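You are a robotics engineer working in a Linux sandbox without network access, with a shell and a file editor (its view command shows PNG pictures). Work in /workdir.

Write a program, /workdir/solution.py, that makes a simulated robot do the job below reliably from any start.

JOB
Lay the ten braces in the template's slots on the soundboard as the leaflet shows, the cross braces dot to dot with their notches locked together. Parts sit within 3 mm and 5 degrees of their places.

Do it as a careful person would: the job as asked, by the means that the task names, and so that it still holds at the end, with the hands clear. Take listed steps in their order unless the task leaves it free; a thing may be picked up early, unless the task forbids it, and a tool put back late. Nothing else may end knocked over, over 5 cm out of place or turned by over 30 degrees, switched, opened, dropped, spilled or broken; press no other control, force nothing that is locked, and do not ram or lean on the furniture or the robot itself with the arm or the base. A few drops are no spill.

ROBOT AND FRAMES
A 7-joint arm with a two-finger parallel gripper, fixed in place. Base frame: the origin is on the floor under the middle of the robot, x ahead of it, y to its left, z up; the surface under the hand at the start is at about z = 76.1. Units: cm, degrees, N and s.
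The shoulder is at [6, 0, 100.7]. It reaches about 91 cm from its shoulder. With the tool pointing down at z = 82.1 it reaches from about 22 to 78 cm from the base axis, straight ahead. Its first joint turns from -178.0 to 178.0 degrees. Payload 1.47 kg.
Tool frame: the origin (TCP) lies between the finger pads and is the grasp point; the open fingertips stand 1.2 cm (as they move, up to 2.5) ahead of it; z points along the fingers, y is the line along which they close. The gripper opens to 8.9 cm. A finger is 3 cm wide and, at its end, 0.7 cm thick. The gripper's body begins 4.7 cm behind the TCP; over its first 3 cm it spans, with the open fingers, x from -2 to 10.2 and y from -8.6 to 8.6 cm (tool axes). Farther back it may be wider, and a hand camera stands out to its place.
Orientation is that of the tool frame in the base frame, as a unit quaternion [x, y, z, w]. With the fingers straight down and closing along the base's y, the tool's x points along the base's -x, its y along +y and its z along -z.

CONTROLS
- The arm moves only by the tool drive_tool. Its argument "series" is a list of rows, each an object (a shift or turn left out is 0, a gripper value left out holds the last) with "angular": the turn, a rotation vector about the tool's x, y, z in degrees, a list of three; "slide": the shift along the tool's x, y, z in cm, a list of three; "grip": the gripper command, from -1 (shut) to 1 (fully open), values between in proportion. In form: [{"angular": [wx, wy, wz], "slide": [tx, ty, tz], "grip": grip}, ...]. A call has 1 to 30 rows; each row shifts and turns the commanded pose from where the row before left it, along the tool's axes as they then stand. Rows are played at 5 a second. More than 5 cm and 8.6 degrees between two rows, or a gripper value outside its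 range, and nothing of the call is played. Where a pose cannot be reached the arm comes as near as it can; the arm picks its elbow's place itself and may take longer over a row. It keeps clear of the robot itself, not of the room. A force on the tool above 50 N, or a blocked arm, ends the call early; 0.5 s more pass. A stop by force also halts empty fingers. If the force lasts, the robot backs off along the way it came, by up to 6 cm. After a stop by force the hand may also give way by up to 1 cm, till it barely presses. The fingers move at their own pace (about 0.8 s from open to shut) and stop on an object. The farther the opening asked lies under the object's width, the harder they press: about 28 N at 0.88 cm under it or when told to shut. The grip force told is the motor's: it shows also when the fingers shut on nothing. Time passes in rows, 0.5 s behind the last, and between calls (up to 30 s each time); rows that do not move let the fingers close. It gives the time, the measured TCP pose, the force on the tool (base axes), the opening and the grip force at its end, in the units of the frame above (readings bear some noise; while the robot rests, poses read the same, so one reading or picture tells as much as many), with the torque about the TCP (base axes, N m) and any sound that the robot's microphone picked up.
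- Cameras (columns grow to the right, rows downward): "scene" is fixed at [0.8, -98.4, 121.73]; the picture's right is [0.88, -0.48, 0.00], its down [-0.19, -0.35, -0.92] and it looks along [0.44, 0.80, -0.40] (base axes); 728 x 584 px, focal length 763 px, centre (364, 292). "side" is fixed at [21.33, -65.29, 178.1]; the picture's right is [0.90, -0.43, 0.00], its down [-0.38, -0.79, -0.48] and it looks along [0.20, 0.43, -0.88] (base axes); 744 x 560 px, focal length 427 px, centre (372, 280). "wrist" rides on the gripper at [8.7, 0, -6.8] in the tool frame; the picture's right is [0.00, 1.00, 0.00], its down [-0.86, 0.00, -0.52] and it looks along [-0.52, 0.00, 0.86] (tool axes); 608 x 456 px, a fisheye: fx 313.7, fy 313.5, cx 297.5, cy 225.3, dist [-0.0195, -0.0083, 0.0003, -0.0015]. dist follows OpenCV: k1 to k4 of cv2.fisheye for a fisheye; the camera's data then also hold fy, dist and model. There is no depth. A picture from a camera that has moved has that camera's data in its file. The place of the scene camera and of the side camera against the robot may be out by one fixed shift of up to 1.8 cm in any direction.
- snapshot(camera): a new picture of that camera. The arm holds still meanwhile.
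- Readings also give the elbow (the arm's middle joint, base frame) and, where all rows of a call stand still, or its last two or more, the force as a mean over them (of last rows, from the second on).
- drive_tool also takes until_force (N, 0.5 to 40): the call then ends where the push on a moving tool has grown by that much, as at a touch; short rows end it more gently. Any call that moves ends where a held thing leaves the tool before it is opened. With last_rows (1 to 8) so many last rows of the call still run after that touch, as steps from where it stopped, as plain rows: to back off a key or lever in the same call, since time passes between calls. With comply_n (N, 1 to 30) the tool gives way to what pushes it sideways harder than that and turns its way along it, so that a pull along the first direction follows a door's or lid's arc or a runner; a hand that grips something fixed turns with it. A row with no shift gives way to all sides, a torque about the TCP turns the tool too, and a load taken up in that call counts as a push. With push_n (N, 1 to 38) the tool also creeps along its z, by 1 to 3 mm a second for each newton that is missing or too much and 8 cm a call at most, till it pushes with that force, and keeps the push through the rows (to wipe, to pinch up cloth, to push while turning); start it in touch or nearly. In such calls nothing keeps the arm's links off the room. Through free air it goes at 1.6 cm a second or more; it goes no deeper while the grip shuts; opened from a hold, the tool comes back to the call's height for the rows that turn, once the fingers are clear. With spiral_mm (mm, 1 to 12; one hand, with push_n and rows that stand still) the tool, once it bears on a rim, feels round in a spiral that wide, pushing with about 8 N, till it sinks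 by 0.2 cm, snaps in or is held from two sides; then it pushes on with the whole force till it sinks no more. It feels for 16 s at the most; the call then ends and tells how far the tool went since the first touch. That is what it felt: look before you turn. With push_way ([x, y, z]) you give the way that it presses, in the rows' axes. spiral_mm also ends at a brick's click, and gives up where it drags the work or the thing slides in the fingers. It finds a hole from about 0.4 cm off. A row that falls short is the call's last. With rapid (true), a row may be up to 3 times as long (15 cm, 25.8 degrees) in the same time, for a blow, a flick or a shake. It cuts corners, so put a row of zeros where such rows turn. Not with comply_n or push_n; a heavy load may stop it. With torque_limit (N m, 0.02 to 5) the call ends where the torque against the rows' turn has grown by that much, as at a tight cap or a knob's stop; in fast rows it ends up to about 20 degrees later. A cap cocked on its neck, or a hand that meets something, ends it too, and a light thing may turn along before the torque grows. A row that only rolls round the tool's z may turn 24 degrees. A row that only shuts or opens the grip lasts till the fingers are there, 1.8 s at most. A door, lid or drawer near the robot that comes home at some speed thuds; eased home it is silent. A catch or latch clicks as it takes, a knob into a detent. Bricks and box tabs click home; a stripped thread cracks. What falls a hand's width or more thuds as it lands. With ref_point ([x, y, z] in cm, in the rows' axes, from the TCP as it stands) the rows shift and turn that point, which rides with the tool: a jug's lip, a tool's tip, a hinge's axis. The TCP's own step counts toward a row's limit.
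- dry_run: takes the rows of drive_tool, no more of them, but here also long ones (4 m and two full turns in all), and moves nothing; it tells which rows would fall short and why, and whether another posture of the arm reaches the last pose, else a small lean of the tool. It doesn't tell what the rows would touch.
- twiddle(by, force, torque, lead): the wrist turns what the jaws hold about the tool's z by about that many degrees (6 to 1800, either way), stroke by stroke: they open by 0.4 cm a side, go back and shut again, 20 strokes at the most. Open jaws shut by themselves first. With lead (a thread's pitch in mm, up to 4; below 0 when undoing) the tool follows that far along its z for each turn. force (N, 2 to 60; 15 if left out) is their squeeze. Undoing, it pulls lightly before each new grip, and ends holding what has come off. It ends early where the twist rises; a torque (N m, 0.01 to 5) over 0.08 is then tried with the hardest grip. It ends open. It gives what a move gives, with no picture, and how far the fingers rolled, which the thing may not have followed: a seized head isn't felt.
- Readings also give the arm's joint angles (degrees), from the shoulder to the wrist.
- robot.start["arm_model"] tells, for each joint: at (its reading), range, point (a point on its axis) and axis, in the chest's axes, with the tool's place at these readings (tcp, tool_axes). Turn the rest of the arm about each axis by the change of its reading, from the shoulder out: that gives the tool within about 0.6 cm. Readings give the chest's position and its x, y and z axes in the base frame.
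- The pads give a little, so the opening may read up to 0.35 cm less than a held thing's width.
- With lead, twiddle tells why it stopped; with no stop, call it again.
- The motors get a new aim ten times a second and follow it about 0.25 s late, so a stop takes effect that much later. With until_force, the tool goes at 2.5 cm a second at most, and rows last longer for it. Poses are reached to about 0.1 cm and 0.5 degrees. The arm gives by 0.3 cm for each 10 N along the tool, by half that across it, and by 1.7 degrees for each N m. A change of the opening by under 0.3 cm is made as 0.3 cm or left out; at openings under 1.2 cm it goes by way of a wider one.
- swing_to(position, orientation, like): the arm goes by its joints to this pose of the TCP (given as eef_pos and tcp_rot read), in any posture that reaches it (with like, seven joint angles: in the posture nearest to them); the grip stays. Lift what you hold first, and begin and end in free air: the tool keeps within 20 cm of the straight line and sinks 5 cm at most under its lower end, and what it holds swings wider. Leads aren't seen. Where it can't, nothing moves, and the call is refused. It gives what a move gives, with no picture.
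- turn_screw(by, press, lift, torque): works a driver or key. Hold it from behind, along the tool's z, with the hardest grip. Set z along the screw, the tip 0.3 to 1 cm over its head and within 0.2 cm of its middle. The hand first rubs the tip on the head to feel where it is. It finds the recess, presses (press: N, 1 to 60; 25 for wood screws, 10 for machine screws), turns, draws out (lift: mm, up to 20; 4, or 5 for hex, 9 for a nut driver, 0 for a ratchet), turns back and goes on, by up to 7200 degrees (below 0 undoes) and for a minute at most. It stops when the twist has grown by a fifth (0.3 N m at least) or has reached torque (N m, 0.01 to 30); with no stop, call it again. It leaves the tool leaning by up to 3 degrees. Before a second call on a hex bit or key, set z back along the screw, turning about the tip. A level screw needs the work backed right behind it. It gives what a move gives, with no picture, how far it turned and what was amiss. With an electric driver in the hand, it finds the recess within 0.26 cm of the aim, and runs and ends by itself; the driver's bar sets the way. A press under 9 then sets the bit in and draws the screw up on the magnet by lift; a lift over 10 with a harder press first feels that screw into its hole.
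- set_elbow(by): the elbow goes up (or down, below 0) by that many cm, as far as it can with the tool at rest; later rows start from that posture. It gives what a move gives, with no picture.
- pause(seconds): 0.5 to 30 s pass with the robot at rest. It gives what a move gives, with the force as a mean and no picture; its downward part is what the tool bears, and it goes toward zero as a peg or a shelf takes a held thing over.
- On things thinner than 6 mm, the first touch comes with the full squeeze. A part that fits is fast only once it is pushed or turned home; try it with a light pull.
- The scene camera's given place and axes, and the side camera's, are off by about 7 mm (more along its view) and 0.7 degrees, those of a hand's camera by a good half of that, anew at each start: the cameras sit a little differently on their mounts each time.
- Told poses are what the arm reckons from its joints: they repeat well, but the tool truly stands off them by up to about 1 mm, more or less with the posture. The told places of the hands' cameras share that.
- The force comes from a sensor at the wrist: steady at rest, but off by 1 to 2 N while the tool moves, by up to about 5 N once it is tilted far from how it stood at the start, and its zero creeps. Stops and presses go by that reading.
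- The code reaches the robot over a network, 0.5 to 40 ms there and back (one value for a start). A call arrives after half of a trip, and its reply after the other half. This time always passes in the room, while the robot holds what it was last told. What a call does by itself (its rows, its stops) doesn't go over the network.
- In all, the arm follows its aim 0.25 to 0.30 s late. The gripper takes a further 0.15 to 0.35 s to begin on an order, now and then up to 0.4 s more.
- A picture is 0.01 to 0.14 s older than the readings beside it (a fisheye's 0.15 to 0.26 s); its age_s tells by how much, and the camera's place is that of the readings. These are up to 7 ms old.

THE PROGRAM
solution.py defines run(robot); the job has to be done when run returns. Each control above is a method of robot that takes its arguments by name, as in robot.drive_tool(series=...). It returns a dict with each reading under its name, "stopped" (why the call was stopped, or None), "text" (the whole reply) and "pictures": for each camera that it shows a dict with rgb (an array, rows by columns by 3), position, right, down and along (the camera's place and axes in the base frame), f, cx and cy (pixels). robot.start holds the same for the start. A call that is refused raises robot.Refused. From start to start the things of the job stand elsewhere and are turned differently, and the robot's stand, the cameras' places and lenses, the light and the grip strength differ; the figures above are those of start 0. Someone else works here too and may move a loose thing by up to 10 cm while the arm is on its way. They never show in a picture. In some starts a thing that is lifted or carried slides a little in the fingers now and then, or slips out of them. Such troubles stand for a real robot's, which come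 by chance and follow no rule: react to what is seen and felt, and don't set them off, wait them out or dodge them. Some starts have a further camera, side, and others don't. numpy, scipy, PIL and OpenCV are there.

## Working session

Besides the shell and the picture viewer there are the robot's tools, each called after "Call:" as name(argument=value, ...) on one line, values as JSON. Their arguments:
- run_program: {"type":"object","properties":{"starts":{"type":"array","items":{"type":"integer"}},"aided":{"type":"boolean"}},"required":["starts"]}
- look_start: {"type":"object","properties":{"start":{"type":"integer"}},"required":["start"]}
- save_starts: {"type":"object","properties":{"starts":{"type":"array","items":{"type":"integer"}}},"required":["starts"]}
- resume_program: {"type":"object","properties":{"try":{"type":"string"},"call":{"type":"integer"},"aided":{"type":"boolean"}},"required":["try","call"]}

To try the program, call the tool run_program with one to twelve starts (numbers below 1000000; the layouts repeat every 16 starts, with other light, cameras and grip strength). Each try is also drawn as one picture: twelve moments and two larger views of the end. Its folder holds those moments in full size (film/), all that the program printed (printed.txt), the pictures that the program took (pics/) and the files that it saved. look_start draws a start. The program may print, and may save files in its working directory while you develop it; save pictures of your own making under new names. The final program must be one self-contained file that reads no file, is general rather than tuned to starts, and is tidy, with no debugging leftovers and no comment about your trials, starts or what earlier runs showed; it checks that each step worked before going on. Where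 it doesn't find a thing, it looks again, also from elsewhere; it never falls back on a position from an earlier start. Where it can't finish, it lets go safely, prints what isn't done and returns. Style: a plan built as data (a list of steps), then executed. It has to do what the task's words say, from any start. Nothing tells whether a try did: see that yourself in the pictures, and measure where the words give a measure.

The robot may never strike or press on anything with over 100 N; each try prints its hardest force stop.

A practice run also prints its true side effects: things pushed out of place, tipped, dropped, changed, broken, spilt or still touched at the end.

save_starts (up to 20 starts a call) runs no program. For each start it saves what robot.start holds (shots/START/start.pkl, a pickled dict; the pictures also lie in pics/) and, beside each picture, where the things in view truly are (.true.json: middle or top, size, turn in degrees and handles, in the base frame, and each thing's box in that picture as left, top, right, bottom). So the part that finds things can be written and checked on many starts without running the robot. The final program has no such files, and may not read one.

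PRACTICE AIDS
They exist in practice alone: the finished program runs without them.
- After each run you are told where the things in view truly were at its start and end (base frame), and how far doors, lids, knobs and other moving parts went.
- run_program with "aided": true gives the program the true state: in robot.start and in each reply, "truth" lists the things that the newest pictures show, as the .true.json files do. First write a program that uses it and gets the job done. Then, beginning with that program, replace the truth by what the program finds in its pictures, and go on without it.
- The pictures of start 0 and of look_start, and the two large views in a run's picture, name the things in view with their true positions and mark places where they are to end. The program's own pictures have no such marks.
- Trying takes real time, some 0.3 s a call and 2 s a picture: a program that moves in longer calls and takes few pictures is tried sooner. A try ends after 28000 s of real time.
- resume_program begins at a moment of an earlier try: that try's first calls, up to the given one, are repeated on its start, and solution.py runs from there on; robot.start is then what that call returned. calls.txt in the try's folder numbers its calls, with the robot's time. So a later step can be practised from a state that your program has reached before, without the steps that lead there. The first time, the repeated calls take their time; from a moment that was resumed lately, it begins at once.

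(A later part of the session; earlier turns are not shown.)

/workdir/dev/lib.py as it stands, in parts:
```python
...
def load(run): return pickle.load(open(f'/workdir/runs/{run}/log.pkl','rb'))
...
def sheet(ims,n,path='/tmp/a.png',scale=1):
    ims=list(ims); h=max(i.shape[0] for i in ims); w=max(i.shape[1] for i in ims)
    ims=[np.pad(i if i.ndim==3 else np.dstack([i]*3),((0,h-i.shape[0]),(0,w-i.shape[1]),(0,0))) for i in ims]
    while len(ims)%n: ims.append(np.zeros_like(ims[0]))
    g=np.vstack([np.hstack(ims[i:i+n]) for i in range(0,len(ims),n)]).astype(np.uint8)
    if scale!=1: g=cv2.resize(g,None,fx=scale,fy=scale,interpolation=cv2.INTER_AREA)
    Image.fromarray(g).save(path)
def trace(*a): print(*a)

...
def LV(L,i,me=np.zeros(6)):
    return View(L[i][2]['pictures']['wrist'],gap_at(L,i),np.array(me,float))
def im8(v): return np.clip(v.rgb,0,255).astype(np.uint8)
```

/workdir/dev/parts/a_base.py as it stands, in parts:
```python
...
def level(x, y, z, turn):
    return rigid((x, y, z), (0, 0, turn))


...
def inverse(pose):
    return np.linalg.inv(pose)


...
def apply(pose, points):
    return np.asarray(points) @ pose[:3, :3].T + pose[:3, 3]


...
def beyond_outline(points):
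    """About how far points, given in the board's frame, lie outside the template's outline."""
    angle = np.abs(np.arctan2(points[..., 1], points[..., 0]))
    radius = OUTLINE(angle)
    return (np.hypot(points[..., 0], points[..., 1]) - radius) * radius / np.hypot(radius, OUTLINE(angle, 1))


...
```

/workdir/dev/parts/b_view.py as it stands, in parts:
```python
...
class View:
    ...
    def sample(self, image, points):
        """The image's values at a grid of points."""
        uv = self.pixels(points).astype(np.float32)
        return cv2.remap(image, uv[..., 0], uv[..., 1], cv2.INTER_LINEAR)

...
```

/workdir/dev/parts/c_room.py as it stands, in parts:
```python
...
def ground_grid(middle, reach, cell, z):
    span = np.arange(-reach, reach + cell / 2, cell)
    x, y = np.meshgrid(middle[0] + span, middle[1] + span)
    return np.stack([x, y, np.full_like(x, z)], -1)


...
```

```bash
cd /workdir; sed -n '/===== red/,/===== blue/p' runs/014_start6/trace.txt | grep -v "sightings\|STOPPED" | cut -c1-200 | head -70
```

```text
[21|7] ===== red-dotted cross brace 34.1
[21|7] grasp 0.07 True [ 0.    0.   -3.12  0.    0.    0.  ] [0. 0. 0.] [76.054 47.641  0.    80.065  0.004 52.296 35.723]
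[25|8]   identify red-dotted cross brace True [21.547 62.634 73.981] 40.27 {back:1.00 dot:1.00 side:1.00}
[25|8] grasp 0.07 True [ 0.    0.   -3.12  0.    0.    0.  ] [0. 0. 0.] [76.079 47.39   0.    80.42   0.004 52.193 35.8  ]
[28|9]   identify red-dotted cross brace True [21.545 62.645 74.015] 40.29 {back:1.00 dot:1.00 side:1.00}
[30|9] closed None 0.81 [ 0.055  0.066 -0.045 -0.     0.001 -0.059] [0.3, 0.1, 0.3]
[31|10] held [-0.07  -0.036  0.003  0.     0.045 -0.185] {back:1.00 dot:1.00 side:0.92}
[36|11]   same 3.0 {back:1.00 dot:1.00 side:1.00}
[36|11] board seen [-0.053  0.037 -0.023 -0.105 -0.252 -0.075] 527 0.94
[39|12]   same 2.99 {back:1.00 dot:1.00 side:0.99}
[39|12] board seen [-0.054  0.033  0.005 -0.115 -0.239 -0.081] 860 0.93
[39|12] hover error [ 0.098  0.038  0.884 -0.256 -0.019  0.299] ends 0.115 -0.039 resid [ 0.1   -0.055 -0.01  -0.259  0.035 -0.294]
[40|12] DOWN red-dotted cross brace 0 [ 0.128 -0.     0.38   0.094 -0.157  0.222] [-0.1, -0.2, 0.1] [0.03, -0.02, 0.0]
[44|14]   same 3.0 {back:1.00 dot:1.00 side:1.00}
[44|14] board seen [-0.035  0.026  0.012 -0.093 -0.194 -0.091] 862 0.93
[44|14] hover error [ 0.105  0.014  0.901  0.053 -0.178  0.064] ends 0.03 -0.003 resid [ 0.087 -0.031 -0.007  0.006  0.194 -0.055]
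[46|15]   same 3.0 {back:1.00 dot:1.00 side:1.00}
[46|15] board seen [-0.025  0.028  0.01  -0.094 -0.247 -0.115] 861 0.93
[46|15] hover error [ 0.113 -0.003  0.911  0.012 -0.22   0.085] ends 0.019 -0.025 resid [ 0.096 -0.001 -0.011  0.05   0.184 -0.061]
[48|16]   same 3.0 {back:1.00 dot:1.00 side:1.00}
[48|16] board seen [-0.049  0.023 -0.017 -0.106 -0.239 -0.117] 863 0.92
[48|16] hover error [ 0.192  0.053  0.898  0.02  -0.209  0.084] ends 0.075 0.032 resid [ 0.101 -0.038  0.029  0.022  0.222 -0.082]
[49|16] DOWN red-dotted cross brace 3 [ 0.224  0.044  0.322 -0.013 -0.393  0.028] [-0.1, -0.3, 0.8] [0.0, -0.1, 0.0]
[53|18]   same 3.0 {back:1.00 dot:1.00 side:1.00}
[53|18] board seen [-0.055  0.032 -0.016 -0.106 -0.22  -0.103] 852 0.93
[53|18] hover error [ 0.039 -0.027  0.86  -0.026 -0.062 -0.248] ends -0.091 0.036 resid [ 0.135  0.038  0.041 -0.04   0.076  0.234]
[55|19]   same 3.0 {back:1.00 dot:1.00 side:1.00}
[55|19] board seen [-0.032  0.026  0.002 -0.09  -0.213 -0.114] 856 0.92
[55|19] hover error [ 0.12   0.019  0.851 -0.032 -0.068 -0.245] ends -0.044 0.083 resid [ 0.105  0.008  0.031 -0.048  0.062  0.256]
[57|20]   same 3.0 {back:1.00 dot:1.00 side:1.00}
[57|20] board seen [-0.035  0.029  0.007 -0.082 -0.228 -0.117] 856 0.93
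[57|20] hover error [ 0.12   0.023  0.855 -0.036 -0.09  -0.24 ] ends -0.038 0.085 resid [ 0.117 -0.07   0.04  -0.031  0.073  0.243]
[59|21]   same 3.0 {back:1.00 dot:1.00 side:1.00}
[59|21] board seen [ 0.007  0.029  0.02  -0.118 -0.271 -0.064] 859 0.93
[59|21] hover error [-0.001  0.024  0.931 -0.074 -0.101 -0.254] ends -0.042 0.089 resid [-0.034 -0.051 -0.044 -0.02   0.095  0.201]
[60|21] DOWN red-dotted cross brace 7 [ 0.005 -0.004  0.527 -0.16   0.278 -0.37 ] [0.5, 0.0, 1.0] [0.01, 0.18, -0.01]
[62|22] TROUBLE it did not go into its slot
[62|22] set down [71.106  5.52  73.929] -1.3326599985663174
[66|23]   same 2.97 {back:1.00 dot:1.00 side:0.97}
[68|23] set [ 0.012  0.01  -0.091  0.227 -0.276  0.001]
[70|23] grasp 0.01 True [ 0.    0.   -3.12  0.    0.    0.  ] [ 0.  0. -0.] [ 4.863 49.131  0.    77.391  0.004 53.48   6.183]
[75|24]   identify red-dotted cross brace True [71.11   5.61  73.959] -1.31 {back:1.00 dot:1.00 side:1.00}
[75|24] grasp 0.01 True [ 0.    0.   -3.12  0.    0.    0.  ] [-0.  0.  0.] [ 4.941 49.127  0.    77.344  0.005 53.532  6.235]
[78|25]   identify red-dotted cross brace True [71.126  5.57  74.001] -1.32 {back:1.00 dot:1.00 side:1.00}
[80|25] closed None 0.81 [-0.017 -0.01  -0.019 -0.228  0.121 -0.059] [0.0, -0.1, 0.5]
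[81|26] held [-0.042 -0.028 -0.034  0.     0.071 -0.239] {back:1.00 dot:1.00 side:0.95}
[86|27]   same 2.99 {back:1.00 dot:1.00 side:0.99}
[86|27] board seen [-0.042  0.004 -0.004 -0.069 -0.209 -0.055] 527 0.93
[89|28]   same 2.98 {back:1.00 dot:1.00 side:0.98}
[89|28] board seen [ 0.06   0.083 -0.003 -0.077 -0.255 -0.071] 851 0.93
[89|28] hover error [ 0.08   0.017  0.827  0.027 -0.188  0.097] ends 0.042 -0.008 resid [-0.056 -0.032  0.072  0.065  0.161 -0.082]
[90|28] DOWN red-dotted cross brace 0 [ 0.164  0.005  0.387 -0.004 -0.512  0.044] [0.0, 0.0, 0.4] [0.0, -0.03, -0.01]
[94|30]   same 2.98 {back:1.00 dot:1.00 side:0.98}
[94|30] board seen [-0.044  0.018  0.011 -0.069 -0.197 -0.093] 855 0.93
[94|30] hover error [-0.054  0.072  0.913  0.127  0.102 -0.208] ends 0.018 0.126 resid [ 0.07  -0.041 -0.025  0.081 -0.066  0.231]
[95|30] DOWN red-dotted cross brace 1 [-0.108  0.02   0.034  0.041  0.095 -0.164] [-0.1, 0.0, 0.5] [-0.01, -0.07, 0.03]
[99|31] board seen [-0.047  0.012 -0.019  0.034 -0.179 -0.005] 555 0.91
[99|31] seated [-0.074  0.029  0.021 -0.     0.017 -0.126] {back:1.00 dot:1.00 side:1.00}
[99|31] ===== blue-dotted cross brace 132.6
```

```bash
cd /workdir; awk -F'[][|]' '$2>=166 && $2<=215' runs/014_start3/trace.txt | grep -v "sightings\|STOPPED" | cut -c1-200 | head -50
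```

```text
[166|47] DOWN finger brace 0 [0.07  0.029 0.104 0.017 0.007 0.097] [-0.2, 0.0, -0.5] [-0.01, -0.03, 0.0]
[170|48] board seen [-0.058 -0.018 -0.015 -0.014  0.125  0.029] 292 0.86
[170|48] seated [ 0.053 -0.005  0.054  0.     0.021 -0.449] {back:1.00 foot:0.00 front:1.00 side:1.00}
[170|48] ===== finger brace 220.8
[170|48] grasp 0.04 True [ 0.    0.   -3.12  0.    0.    0.  ] [  -0.   -0. -180.] [ -7.417 -17.65    0.    174.851  -0.014  22.809  22.174]
[174|49]   identify finger brace True [29.734 -2.985 73.846] 149.63 {back:1.00 foot:0.00 front:1.00 side:1.00}
[174|49] grasp 0.05 True [ 0.    0.   -3.12  0.    0.    0.  ] [   0.   -0. -180.] [ -7.149 -18.212   0.    175.285  -0.014  22.938  23.233]
[177|50]   identify finger brace True [29.743 -2.997 73.886] 149.54 {back:1.00 foot:1.00 front:1.00 side:1.00}
[179|50] closed None 0.64 [ 0.09  -0.038 -0.044  0.     0.001  0.034] [0.2, -0.1, -0.1]
[180|51] held [-0.033 -0.029  0.029 -0.     0.018  0.08 ] {back:1.00 foot:1.00 front:1.00 side:0.69}
[185|52]   same 3.95 {back:1.00 foot:1.00 front:1.00 side:0.95}
[185|52] board seen [-0.069 -0.04  -0.028  0.239 -0.011  0.012] 123 0.92
[188|53]   same 2.91 {back:0.00 foot:1.00 front:1.00 side:0.91}
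[188|53]   slid 2.91 [ 0.085 -0.009  0.117 -0.    -0.341 -0.018] {back:0.00 foot:1.00 front:1.00 side:0.91}
[188|53]   slid 3.91 [ 0.179 -0.015  0.38  -0.     2.072  0.022] {back:1.00 foot:1.00 front:1.00 side:0.91}
[188|53] TROUBLE it has slid too far in the fingers
[188|53] set down [35.67  30.984 73.839] 14.804420967226196
[192|54]   same 2.91 {back:0.00 foot:1.00 front:1.00 side:0.91}
[192|54]   slid 2.86 [-0.004  0.002 -0.084 -0.    -1.542 -0.013] {back:0.00 foot:1.00 front:1.00 side:0.86}
[192|54]   slid 3.91 [-0.057  0.007 -0.26  -0.    -3.207 -0.036] {back:1.00 foot:1.00 front:1.00 side:0.91}
[194|54] set [ 0.1    0.005 -0.23  -0.065 -0.161 -0.08 ]
[196|54] grasp 0.06 True [ 0.    0.   -3.12  0.    0.    0.  ] [0. 0. 0.] [ 46.26   13.654   0.    137.57   -0.007  28.786  31.461]
[201|55]   identify finger brace True [35.583 31.006 73.871] 14.5 {back:1.00 foot:0.00 front:1.00 side:1.00}
[201|55] grasp 0.06 True [ 0.    0.   -3.12  0.    0.    0.  ] [-0.  0.  0.] [ 46.363  13.543   0.    137.661  -0.006  28.807  31.866]
[204|56]   identify finger brace True [35.565 30.953 73.914] 14.85 {back:1.00 foot:1.00 front:1.00 side:1.00}
[206|56] closed None 0.64 [ 0.057 -0.003 -0.056 -0.228 -0.029  0.032] [-0.4, -0.1, -0.1]
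[207|57] held [ 0.001 -0.042  0.018  0.     0.015  0.083] {back:1.00 foot:1.00 front:1.00 side:0.58}
[212|58]   same 4.0 {back:1.00 foot:1.00 front:1.00 side:1.00}
[212|58] board seen [-0.064 -0.024 -0.022  0.213 -0.015  0.   ] 122 0.92
[215|59]   same 3.0 {back:0.00 foot:1.00 front:1.00 side:1.00}
[215|59]   slid 3.0 [ 0.053 -0.     0.023  0.    -1.187 -0.013] {back:0.00 foot:1.00 front:1.00 side:1.00}
[215|59]   slid 4.0 [ 0.024 -0.008  0.28   0.     4.537  0.061] {back:1.00 foot:1.00 front:1.00 side:1.00}
[215|59] TROUBLE it has slid too far in the fingers
[215|59] set down [35.537 31.017 73.839] 15.067533233906191
```

```bash
cd /workdir; for s in 1 2 3 4 5 6; do echo "--- $s"; grep -E "same|slid |=====" runs/014_start$s/trace.txt | awk '/=====/{h=$0; next} /same/{if ($3<2.9 || /:0\.[0-7]/) {if(h){print h; h=""}; print}; next} {print}' | cut -c1-150 | head -24; done
```

```text
--- 1
--- 2
[96|27] ===== short tone bar 142.6
[145|38]   same 1.99 {back:1.00 front:0.00 side:0.99}
[145|38]   slid 2.98 [-0.09  -0.012 -0.043  0.    -0.006  0.029] {back:1.00 front:1.00 side:0.98}
[153|40] ===== finger brace 218.4
[168|44]   same 2.75 {foot:1.00 front:1.00 side:0.75}
[171|45]   same 2.83 {foot:1.00 front:1.00 side:0.83}
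[176|46] ===== finger brace 246.7
[203|53]   same 2.7 {back:1.00 foot:0.00 front:1.00 side:0.70}
[203|53]   slid 2.77 [ 0.247  0.015  0.229 -0.    -1.868 -0.058] {back:1.00 foot:0.00 front:1.00 side:0.77}
[203|53]   slid 2.77 [ 0.247  0.015  0.229 -0.    -1.874 -0.059] {back:1.00 foot:0.00 front:1.00 side:0.77}
[203|53]   slid 2.77 [ 0.248  0.015  0.23  -0.    -1.878 -0.059] {back:1.00 foot:0.00 front:1.00 side:0.77}
[203|53]   slid 2.53 [ 0.938  0.011  0.541 -0.    10.514 -0.011] {back:1.00 foot:0.60 front:0.40 side:0.53}
[206|54]   same 2.53 {back:0.00 foot:1.00 front:1.00 side:0.53}
[206|54]   slid 2.73 [ 0.267  0.011  0.36  -0.     0.022 -0.048] {back:0.00 foot:1.00 front:1.00 side:0.73}
[206|54]   slid 2.73 [ 0.266  0.011  0.355 -0.    -0.082 -0.046] {back:0.00 foot:1.00 front:1.00 side:0.73}
[206|54]   slid 2.73 [ 0.273  0.01   0.361 -0.    -0.158 -0.048] {back:0.00 foot:1.00 front:1.00 side:0.73}
[206|54]   slid 2.73 [ 0.279  0.009  0.372 -0.    -0.267 -0.045] {back:0.00 foot:1.00 front:1.00 side:0.73}
[211|56]   same 2.57 {back:0.00 foot:1.00 front:1.00 side:0.57}
[211|56]   slid 2.73 [ 0.261  0.01   0.373 -0.     0.459 -0.042] {back:0.00 foot:1.00 front:1.00 side:0.73}
[211|56]   slid 2.73 [ 0.257  0.011  0.361 -0.     0.328 -0.042] {back:0.00 foot:1.00 front:1.00 side:0.73}
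[211|56]   slid 2.73 [ 0.262  0.01   0.368 -0.     0.321 -0.041] {back:0.00 foot:1.00 front:1.00 side:0.73}
[211|56]   slid 2.77 [ 0.267  0.009  0.38  -0.     0.289 -0.039] {back:0.00 foot:1.00 front:1.00 side:0.77}
[216|57] ===== finger brace 292.8
[231|61]   same 1.83 {back:0.00 foot:0.00 front:1.00 side:0.83}
--- 3
[118|33] ===== finger brace 160.9
[162|46]   same 3.74 {back:1.00 foot:1.00 front:1.00 side:0.74}
[170|48] ===== finger brace 220.8
[188|53]   same 2.91 {back:0.00 foot:1.00 front:1.00 side:0.91}
[188|53]   slid 2.91 [ 0.085 -0.009  0.117 -0.    -0.341 -0.018] {back:0.00 foot:1.00 front:1.00 side:0.91}
[188|53]   slid 3.91 [ 0.179 -0.015  0.38  -0.     2.072  0.022] {back:1.00 foot:1.00 front:1.00 side:0.91}
[188|53] TROUBLE it has slid too far in the fingers
[192|54]   same 2.91 {back:0.00 foot:1.00 front:1.00 side:0.91}
[192|54]   slid 2.86 [-0.004  0.002 -0.084 -0.    -1.542 -0.013] {back:0.00 foot:1.00 front:1.00 side:0.86}
[192|54]   slid 3.91 [-0.057  0.007 -0.26  -0.    -3.207 -0.036] {back:1.00 foot:1.00 front:1.00 side:0.91}
[215|59]   same 3.0 {back:0.00 foot:1.00 front:1.00 side:1.00}
[215|59]   slid 3.0 [ 0.053 -0.     0.023  0.    -1.187 -0.013] {back:0.00 foot:1.00 front:1.00 side:1.00}
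[215|59]   slid 4.0 [ 0.024 -0.008  0.28   0.     4.537  0.061] {back:1.00 foot:1.00 front:1.00 side:1.00}
[215|59] TROUBLE it has slid too far in the fingers
[219|60]   same 2.95 {back:0.00 foot:1.00 front:1.00 side:0.95}
[219|60]   slid 2.95 [ 0.036  0.005 -0.203 -0.    -4.591 -0.029] {back:0.00 foot:1.00 front:1.00 side:0.95}
[219|60]   slid 2.95 [ 0.137  0.002 -0.221 -0.     0.045  0.024] {back:1.00 foot:0.00 front:1.00 side:0.95}
[219|60]   slid 2.95 [ 0.145  0.002 -0.211 -0.    -0.06   0.024] {back:1.00 foot:0.00 front:1.00 side:0.95}
[219|60]   slid 2.95 [ 0.146  0.002 -0.21  -0.    -0.073  0.024] {back:1.00 foot:0.00 front:1.00 side:0.95}
[242|65]   same 3.0 {back:0.00 foot:1.00 front:1.00 side:1.00}
[242|65]   slid 3.0 [ 0.036 -0.002  0.068 -0.     0.185 -0.006] {back:0.00 foot:1.00 front:1.00 side:1.00}
[242|65]   slid 4.0 [ 0.085 -0.01   0.307  0.     3.466  0.064] {back:1.00 foot:1.00 front:1.00 side:1.00}
[242|65] TROUBLE it has slid too far in the fingers
--- 4
--- 5
[21|7] ===== red-dotted cross brace 32.8
[37|11]   same 1.96 {dot:1.00 side:0.96}
[40|12]   same 1.96 {dot:1.00 side:0.96}
[45|13] ===== blue-dotted cross brace 71.5
[62|17]   same 1.91 {dot:1.00 side:0.91}
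[65|18]   same 1.99 {dot:1.00 side:0.99}
[67|19]   same 1.99 {dot:1.00 side:0.99}
[69|20]   same 1.99 {dot:1.00 side:0.99}
[71|21]   same 1.99 {dot:1.00 side:0.99}
[73|22]   same 1.99 {dot:1.00 side:0.99}
[75|23]   same 1.98 {dot:1.00 side:0.98}
[80|25]   same 1.99 {dot:1.00 side:0.99}
--- 6
[124|37] ===== long tone bar 172.4
[139|41]   same 1.96 {front:1.00 side:0.96}
[142|42]   same 1.99 {front:1.00 side:0.99}
```

```bash
cd /workdir; cat > /tmp/t.py <<'E'
exec(open('/workdir/dev/lib.py').read())
ims=[]
for run,idx in (('014_start3',(180,185,188,215)),('014_start2',None)):
    L=load(run)
    if idx is None:
        idx=[i for i in range(190,212) if L[i][0]=='snapshot'][-4:]; print(idx)
    for i in idx:
        v=LV(L,i); im=im8(v)[150:330,240:360]
        ims.append(cv2.resize(im,None,fx=3,fy=3,interpolation=cv2.INTER_CUBIC))
sheet(ims,4)
E
python3 /tmp/t.py
```

```text
[203, 206, 208, 211]
```

View /tmp/a.png

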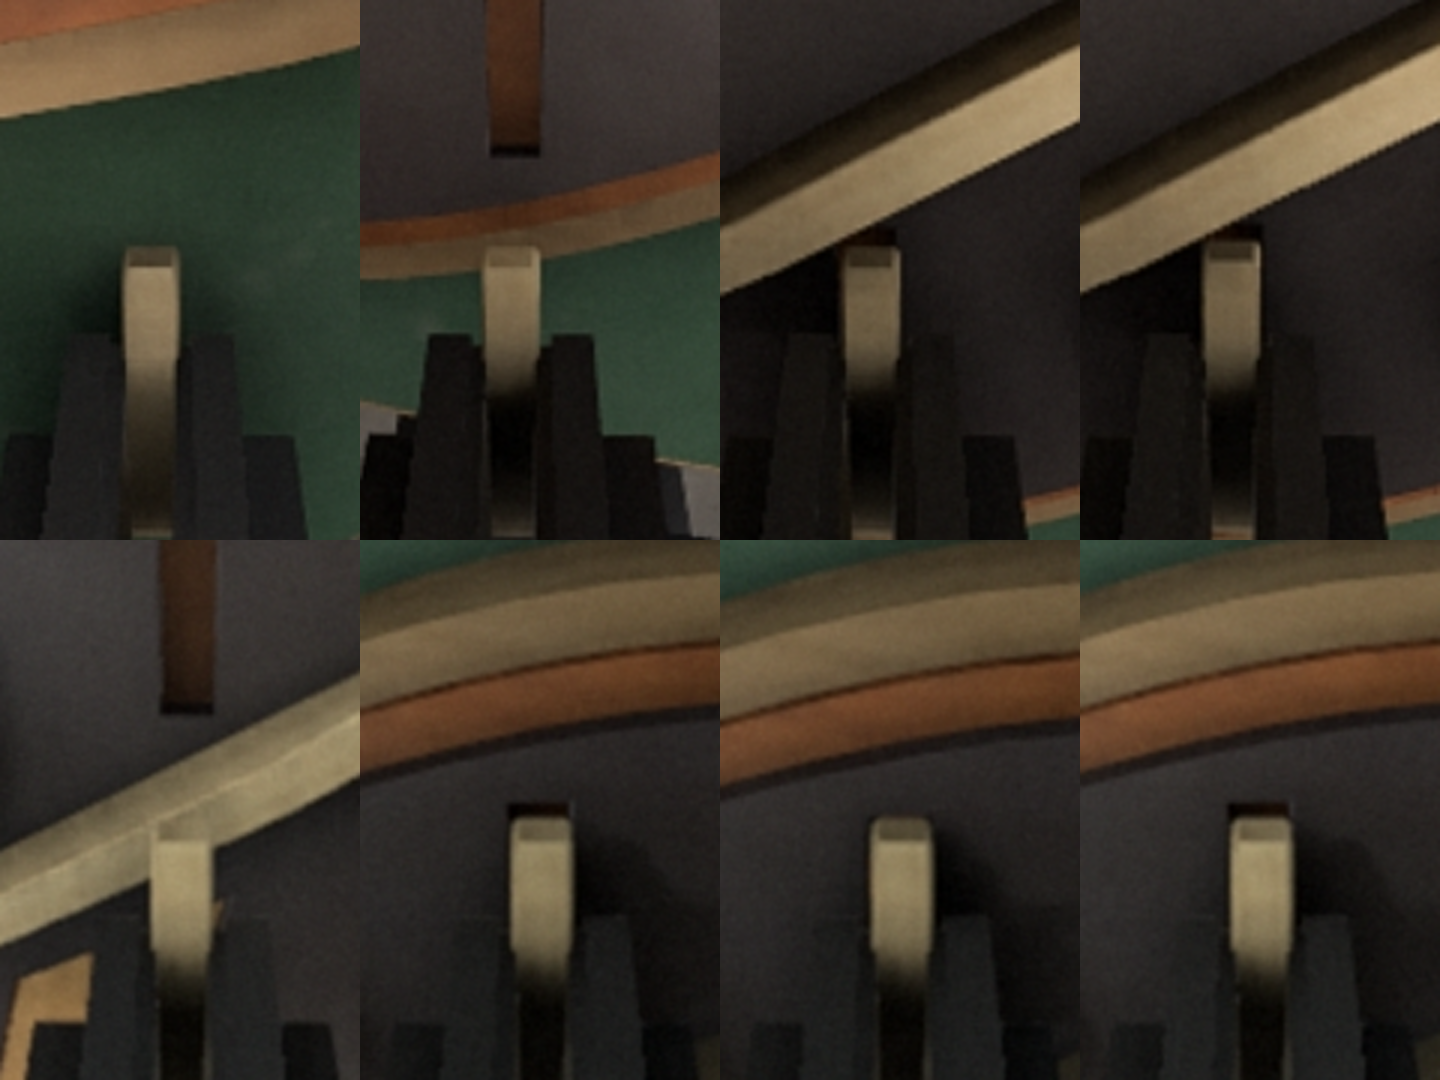

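```bash
cd /workdir; grep -h verify runs/014_start2/trace.txt runs/014_start6/trace.txt | cut -c1-200; grep -h "seated" runs/014_start[235]/trace.txt | cut -c1-150; awk -F'[][|]' '$2>=96 && $2<=150' runs/014_start2/trace.txt | grep -v "STOPPED" | cut -c1-200 | head -40
```

```text
[325|86] verify red-dotted cross brace [-0.029 -0.051  0.113 -0.001 -0.063 -0.138] [ 14.7    -0.059   0.165 -14.8    -0.041   0.148] 848 0.95
[325|86] verify blue-dotted cross brace [ 0.078 -0.001  0.047 -0.    -0.169  0.008] [ 14.814  -0.014   0.184 -14.686   0.039   0.083] 896 0.96
[325|86] verify long tone bar [ 0.012 -0.03   0.166  0.001  0.107 -0.032] [ 9.479 -0.081  0.251 -9.571 -0.006  0.292] 623 0.99
[325|86] verify short tone bar [ 0.057 -0.05   0.33   0.     0.244  0.166] [ 7.28  -0.018  0.306 -7.119 -0.093  0.363] 398 1.0
[325|86] verify finger brace [ 0.05   0.001  0.133 -0.    -0.91  -0.159] [ 2.413  0.049  0.205 -2.386  0.061  0.13 ] 349 0.85
[325|86] verify finger brace [ 0.067  0.006  0.097 -0.     0.372  0.212] [-2.511  0.061  0.186  2.288 -0.031  0.219] 346 0.86
[325|86] verify finger brace [ 0.056 -0.009  0.072  0.    -0.077 -0.213] [-2.44  -0.028  0.124  2.36  -0.048  0.119] 344 0.93
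[325|86] verify finger brace [ 0.077  0.004  0.042  0.     0.414 -0.031] [-2.483  0.02   0.122  2.317 -0.013  0.158] 354 0.96
[325|86] verify wide transverse brace [ 0.029  0.023  0.12  -0.001  0.012 -0.036] [-10.179  -0.041   0.232  10.221  -0.031   0.248] 639 1.0
[325|86] verify narrow transverse brace [ 0.015 -0.059  0.316 -0.    -0.172  0.15 ] [-7.225 -0.083  0.323  7.175 -0.061  0.268] 516 1.0
[317|78] verify red-dotted cross brace [ 0.049 -0.045  0.049 -0.001  0.024  0.037] [ 14.725  -0.039   0.059 -14.775   0.007   0.08 ] 847 0.96
[317|78] verify blue-dotted cross brace [ 0.072 -0.002  0.024  0.     0.008  0.034] [ 14.721   0.039   0.079 -14.779   0.031   0.088] 896 0.94
[317|78] verify long tone bar [ 0.026 -0.013  0.094  0.    -0.099 -0.09 ] [ 9.594 -0.064  0.187 -9.456  0.046  0.158] 624 1.0
[44|13] seated [-0.02   0.001  0.043 -0.     0.028  0.102] {back:1.00 dot:1.00 side:1.00}
[73|21] seated [-0.009  0.024  0.086  0.    -0.028 -0.111] {back:1.00 dot:1.00 side:1.00}
[96|27] seated [-0.057 -0.014  0.106 -0.     0.016 -0.194] {back:1.00 front:1.00 side:1.00}
[153|40] seated [ 0.023 -0.006  0.005  0.    -0.019  0.134] {back:1.00 front:1.00 side:1.00}
[176|46] seated [-0.036  0.054  0.034 -0.     0.013  0.019] {back:1.00 foot:0.00 front:1.00 side:1.00}
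[216|57] seated [ 0.044 -0.02   0.105 -0.     0.014 -1.318] {back:1.00 foot:0.00 front:1.00 side:1.00}
[239|63] seated [-0.017  0.046  0.049  0.     0.022 -0.023] {back:1.00 foot:0.00 front:1.00 side:1.00}
[262|69] seated [ 0.006 -0.006  0.098  0.     0.01  -0.362] {back:1.00 front:1.00 side:1.00}
[285|75] seated [-0.05   0.013  0.12   0.     0.033  0.064] {back:1.00 front:1.00 side:1.00}
[312|82] seated [ 0.01   0.131 -0.02  -0.    -0.049 -0.061] {back:1.00 front:1.00 side:1.00}
[44|13] seated [-0.011  0.006  0.018  0.     0.038  0.1  ] {back:1.00 dot:1.00 side:1.00}
[72|21] seated [-0.007 -0.036  0.042  0.     0.009 -0.023] {back:1.00 dot:1.00 side:0.99}
[95|27] seated [ 0.035 -0.037  0.099  0.     0.024 -0.075] {back:1.00 front:1.00 side:1.00}
[118|33] seated [ 0.036  0.025 -0.023  0.    -0.02   0.091] {back:1.00 front:1.00 side:1.00}
[170|48] seated [ 0.053 -0.005  0.054  0.     0.021 -0.449] {back:1.00 foot:0.00 front:1.00 side:1.00}
[45|13] seated [-0.003  0.003  0.068 -0.     0.004  0.112] {back:1.00 dot:1.00 side:1.00}
[85|26] seated [-0.088  0.01   0.121 -0.    -0.015 -0.012] {back:1.00 dot:1.00 side:0.99}
[108|32] seated [-0.015 -0.035  0.122 -0.    -0.002 -0.14 ] {back:1.00 front:1.00 side:1.00}
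[96|27] board seen [-0.04   0.009 -0.004  0.091 -0.184 -0.041] 230 0.91
[96|27] seated [-0.057 -0.014  0.106 -0.     0.016 -0.194] {back:1.00 front:1.00 side:1.00}
[96|27] ===== short tone bar 142.6
[96|27] grasp 0.07 True [ 0.    0.   -3.12  0.    0.    0.  ] [  -0.   -0. -180.] [-59.856  20.849   0.    126.421  -0.011  32.736 -34.033]
[100|28]   identify short tone bar True [ 30.14  -41.634  73.861] 154.15 {back:1.00 front:1.00 side:0.50}
[100|28]   identify short tone bar False [ 29.977 -41.94   74.088] 154.03 {back:1.00 front:1.00 side:0.63 taper:0.14}
[100|28]   identify short tone bar False [ 30.402 -41.073  74.08 ] 154.24 {back:1.00 front:1.00 side:0.63 taper:0.11}
[104|29] sightings 3 (30.3,-41.6,154 L14.2) (34.0,-53.7,50 L14.2) (44.7,-46.4,125 L4.8) (46.7,-37.5,55 L4.8)
[104|29] grasp 0.07 True [ 0.    0.   -3.12  0.    0.    0.  ] [  -0.   -0. -180.] [-59.71   21.098   0.    126.021  -0.011  32.888 -33.892]
[108|30]   identify short tone bar True [ 30.23  -41.676  73.861] 154.28 {back:1.00 front:1.00 side:0.50}
[108|30]   identify short tone bar False [ 30.069 -41.986  74.078] 154.39 {back:1.00 front:1.00 side:0.63 taper:0.11}
[108|30]   identify short tone bar False [ 30.485 -41.115  74.078] 154.12 {back:1.00 front:1.00 side:0.63 taper:0.11}
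[112|31] sightings 3 (30.3,-41.6,154 L14.2) (34.0,-53.6,50 L14.1) (44.7,-46.4,124 L4.7) (46.7,-37.4,54 L4.8)
[118|33] fallen [ 36.667 -44.681  74.963] [ 23.948 -38.562  74.971]
[118|33] grasp 0.07 False [ 0.    0.   -2.59  0.    0.    0.  ] [  -0.    0. -180.] [-59.713  21.16    0.    125.912  -0.046  32.962 -33.988]
[125|33] closed None 0.0 [-0.013  0.015  0.347 -0.     0.034 -0.035] [-0.1, -0.1, 0.0]
[130|34] sightings 6 (27.3,-46.6,159 L13.1c)
[130|34] grasp 0.14 True [ 0.    0.   -3.12  0.    0.    0.  ] [  -0.   -0. -180.] [-62.443  39.97    0.     93.977  -0.01   46.06   67.866]
[134|35]   identify short tone bar True [ 33.866 -53.638  73.878] 49.63 {back:1.00 front:1.00 side:1.00}
[134|35] grasp 0.14 True [ 0.    0.   -3.12  0.    0.    0.  ] [  -0.   -0. -180.] [-62.561  39.778   0.     94.141  -0.01   46.087  67.816]
[137|36]   identify short tone bar True [ 33.859 -53.649  73.953] 49.55 {back:1.00 front:1.00 side:1.00}
[139|36] closed None 0.64 [ 0.045 -0.026 -0.027 -0.049  0.104 -0.141] [0.1, 0.0, 0.1]
[140|37] held [ 0.015 -0.033  0.049  0.001  0.008 -0.131] {back:1.00 front:1.00 side:0.91}
[145|38]   same 1.99 {back:1.00 front:0.00 side:0.99}
[145|38]   slid 2.98 [-0.09  -0.012 -0.043  0.    -0.006  0.029] {back:1.00 front:1.00 side:0.98}
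[145|38] board seen [-0.021 -0.05   0.045  0.063 -0.195 -0.034] 122 1.0
[148|39]   same 2.98 {back:1.00 front:1.00 side:0.98}
[148|39] board seen [-0.03  -0.032  0.064  0.112 -0.203 -0.04 ] 179 0.99
[148|39] hover error [-0.053  0.037  0.87   0.093 -0.124  0.039] ends 0.042 0.032 resid [-0.076 -0.029  0.006  0.12   0.082 -0.032]
[149|39] DOWN short tone bar 0 [ 0.05   0.023  0.006  0.107 -0.088  0.052] [0.4, -0.1, 0.0] [0.02, 0.06, 0.0]
```

```bash
cd /workdir; grep -h sightings runs/014_start*/trace.txt | grep -o "([^)]*B)" | sort | uniq -c | sort -rn | head -20; cat > /tmp/t.py <<'E'
exec(open('/workdir/dev/lib.py').read())
L=load('014_start1'); v=LV(L,104); L2=load('014_start2'); v2=LV(L2,len(L2)-7)
sheet([cv2.resize(im8(x),None,fx=1.3,fy=1.3) for x in (v,v2)],2)
E
python3 /tmp/t.py
```

```text
      1 (49.6,26.7,45 L2.2B)
      1 (49.4,26.7,47 L2.1B)
      1 (45.0,-24.5,-179 L2.3B)
      1 (44.6,-25.9,177 L2.1B)
```

View /tmp/a.png

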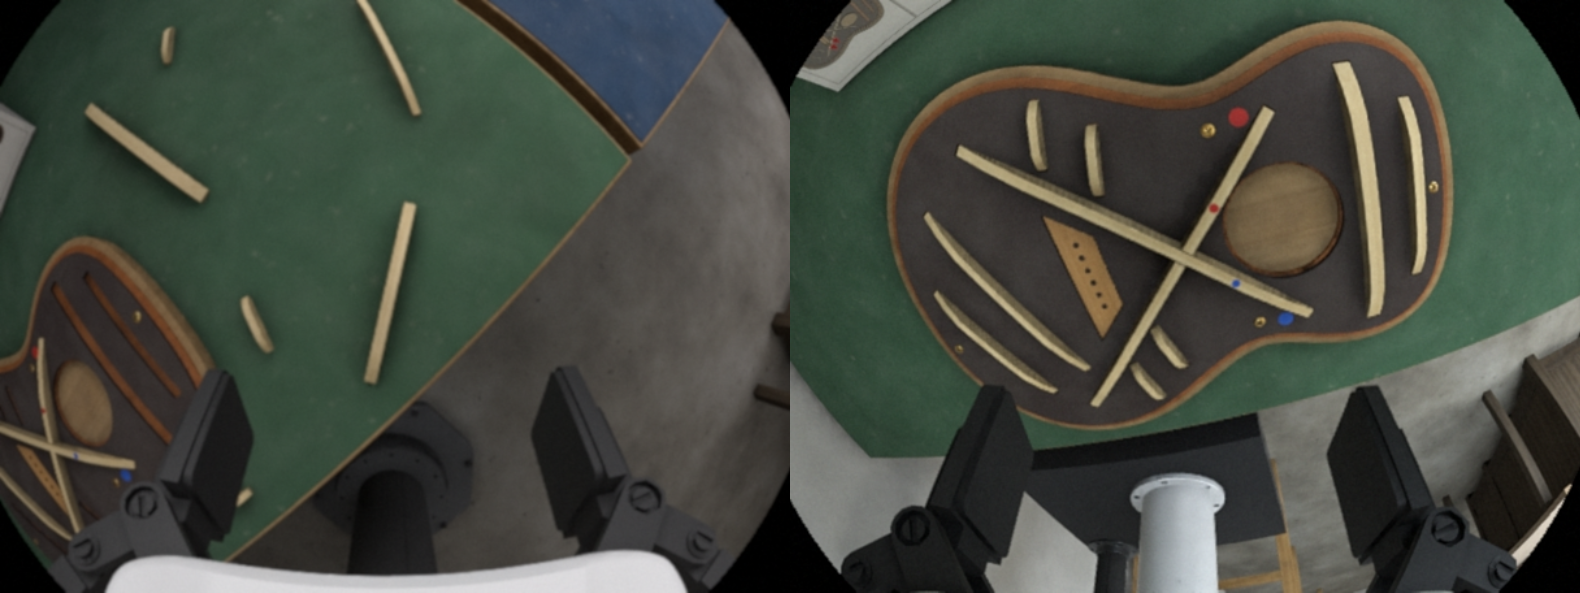

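```bash
cd /workdir; grep "^\[12|4\] board" runs/014_start2/trace.txt runs/014_start1/trace.txt; cat > /tmp/t.py <<'E'
exec(open('/workdir/dev/lib.py').read())
import re
def setup(run):
    l=[x for x in open(f'/workdir/runs/{run}/trace.txt') if '] board [' in x][-1]
    n=[float(x) for x in re.findall(r'-?\d+\.\d*(?:e-?\d+)?',l.split('board')[1])]
    return load(run),level(*n[:4]),np.array(n[4:10])
L,B,me=setup('014_start2')
ims=[]
for i in (3,6):
    v=LV(L,i,me)
    g=ground_grid((0,0),26,0.06,0); ims.append(np.clip(v.sample(v.rgb,apply(B,g))*1.3,0,255)[180:-180])
    r,gr,b=np.moveaxis(v.sample(v.rgb,apply(B,g)),-1,0)
    m=(gr>1.3*np.median(gr[beyond_outline(g)<0]))&(beyond_outline(g)<-0.3)&(r>1.3*b)
    n,lab,st,c=cv2.connectedComponentsWithStats(m.astype(np.uint8))
    print([(round(-26+0.06*x,2),round(-26+0.06*y,2),a) for (x,y),a in zip(c,st[:,4]) if 30<a<600])
print(apply(inverse(setup('014_start1')[1]),(49.5,26.7,77)))
sheet(ims,2)
E
python3 /tmp/t.py; cat >> dev/lib.py <<'E'
import re
def setup(run):
    l=[x for x in open(f'/workdir/runs/{run}/trace.txt') if '] board [' in x][-1]
    n=[float(x) for x in re.findall(r'-?\d+\.\d*(?:e-?\d+)?',l.split('board')[1])]
    return load(run),level(*n[:4]),np.array(n[4:10])
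E
```

```text
runs/014_start2/trace.txt:[12|4] board [ 41.466 -11.243  76.388] 89.99626471854376 [-0.015 -0.448  0.833 -0.46  -0.21  -0.228] 0.9180887372013652
runs/014_start1/trace.txt:[12|4] board [37.158 35.668 76.367] 135.01139361155535 [-0.004 -0.111 -0.014 -0.387 -0.326  0.647] 0.9184188393608074
[(np.float64(-13.67), np.float64(-8.43), np.int32(258)), (np.float64(-4.41), np.float64(-7.7), np.int32(264)), (np.float64(-20.2), np.float64(0.02), np.int32(289)), (np.float64(-4.44), np.float64(7.73), np.int32(224))]
[(np.float64(-13.7), np.float64(-8.77), np.int32(458)), (np.float64(-4.38), np.float64(-7.69), np.int32(205)), (np.float64(-17.91), np.float64(-4.22), np.int32(103)), (np.float64(-17.9), np.float64(-3.16), np.int32(33)), (np.float64(-20.18), np.float64(-0.01), np.int32(304)), (np.float64(22.3), np.float64(2.99), np.int32(186)), (np.float64(-4.39), np.float64(7.69), np.int32(234))]
[-15.069  -2.383   0.633]
```

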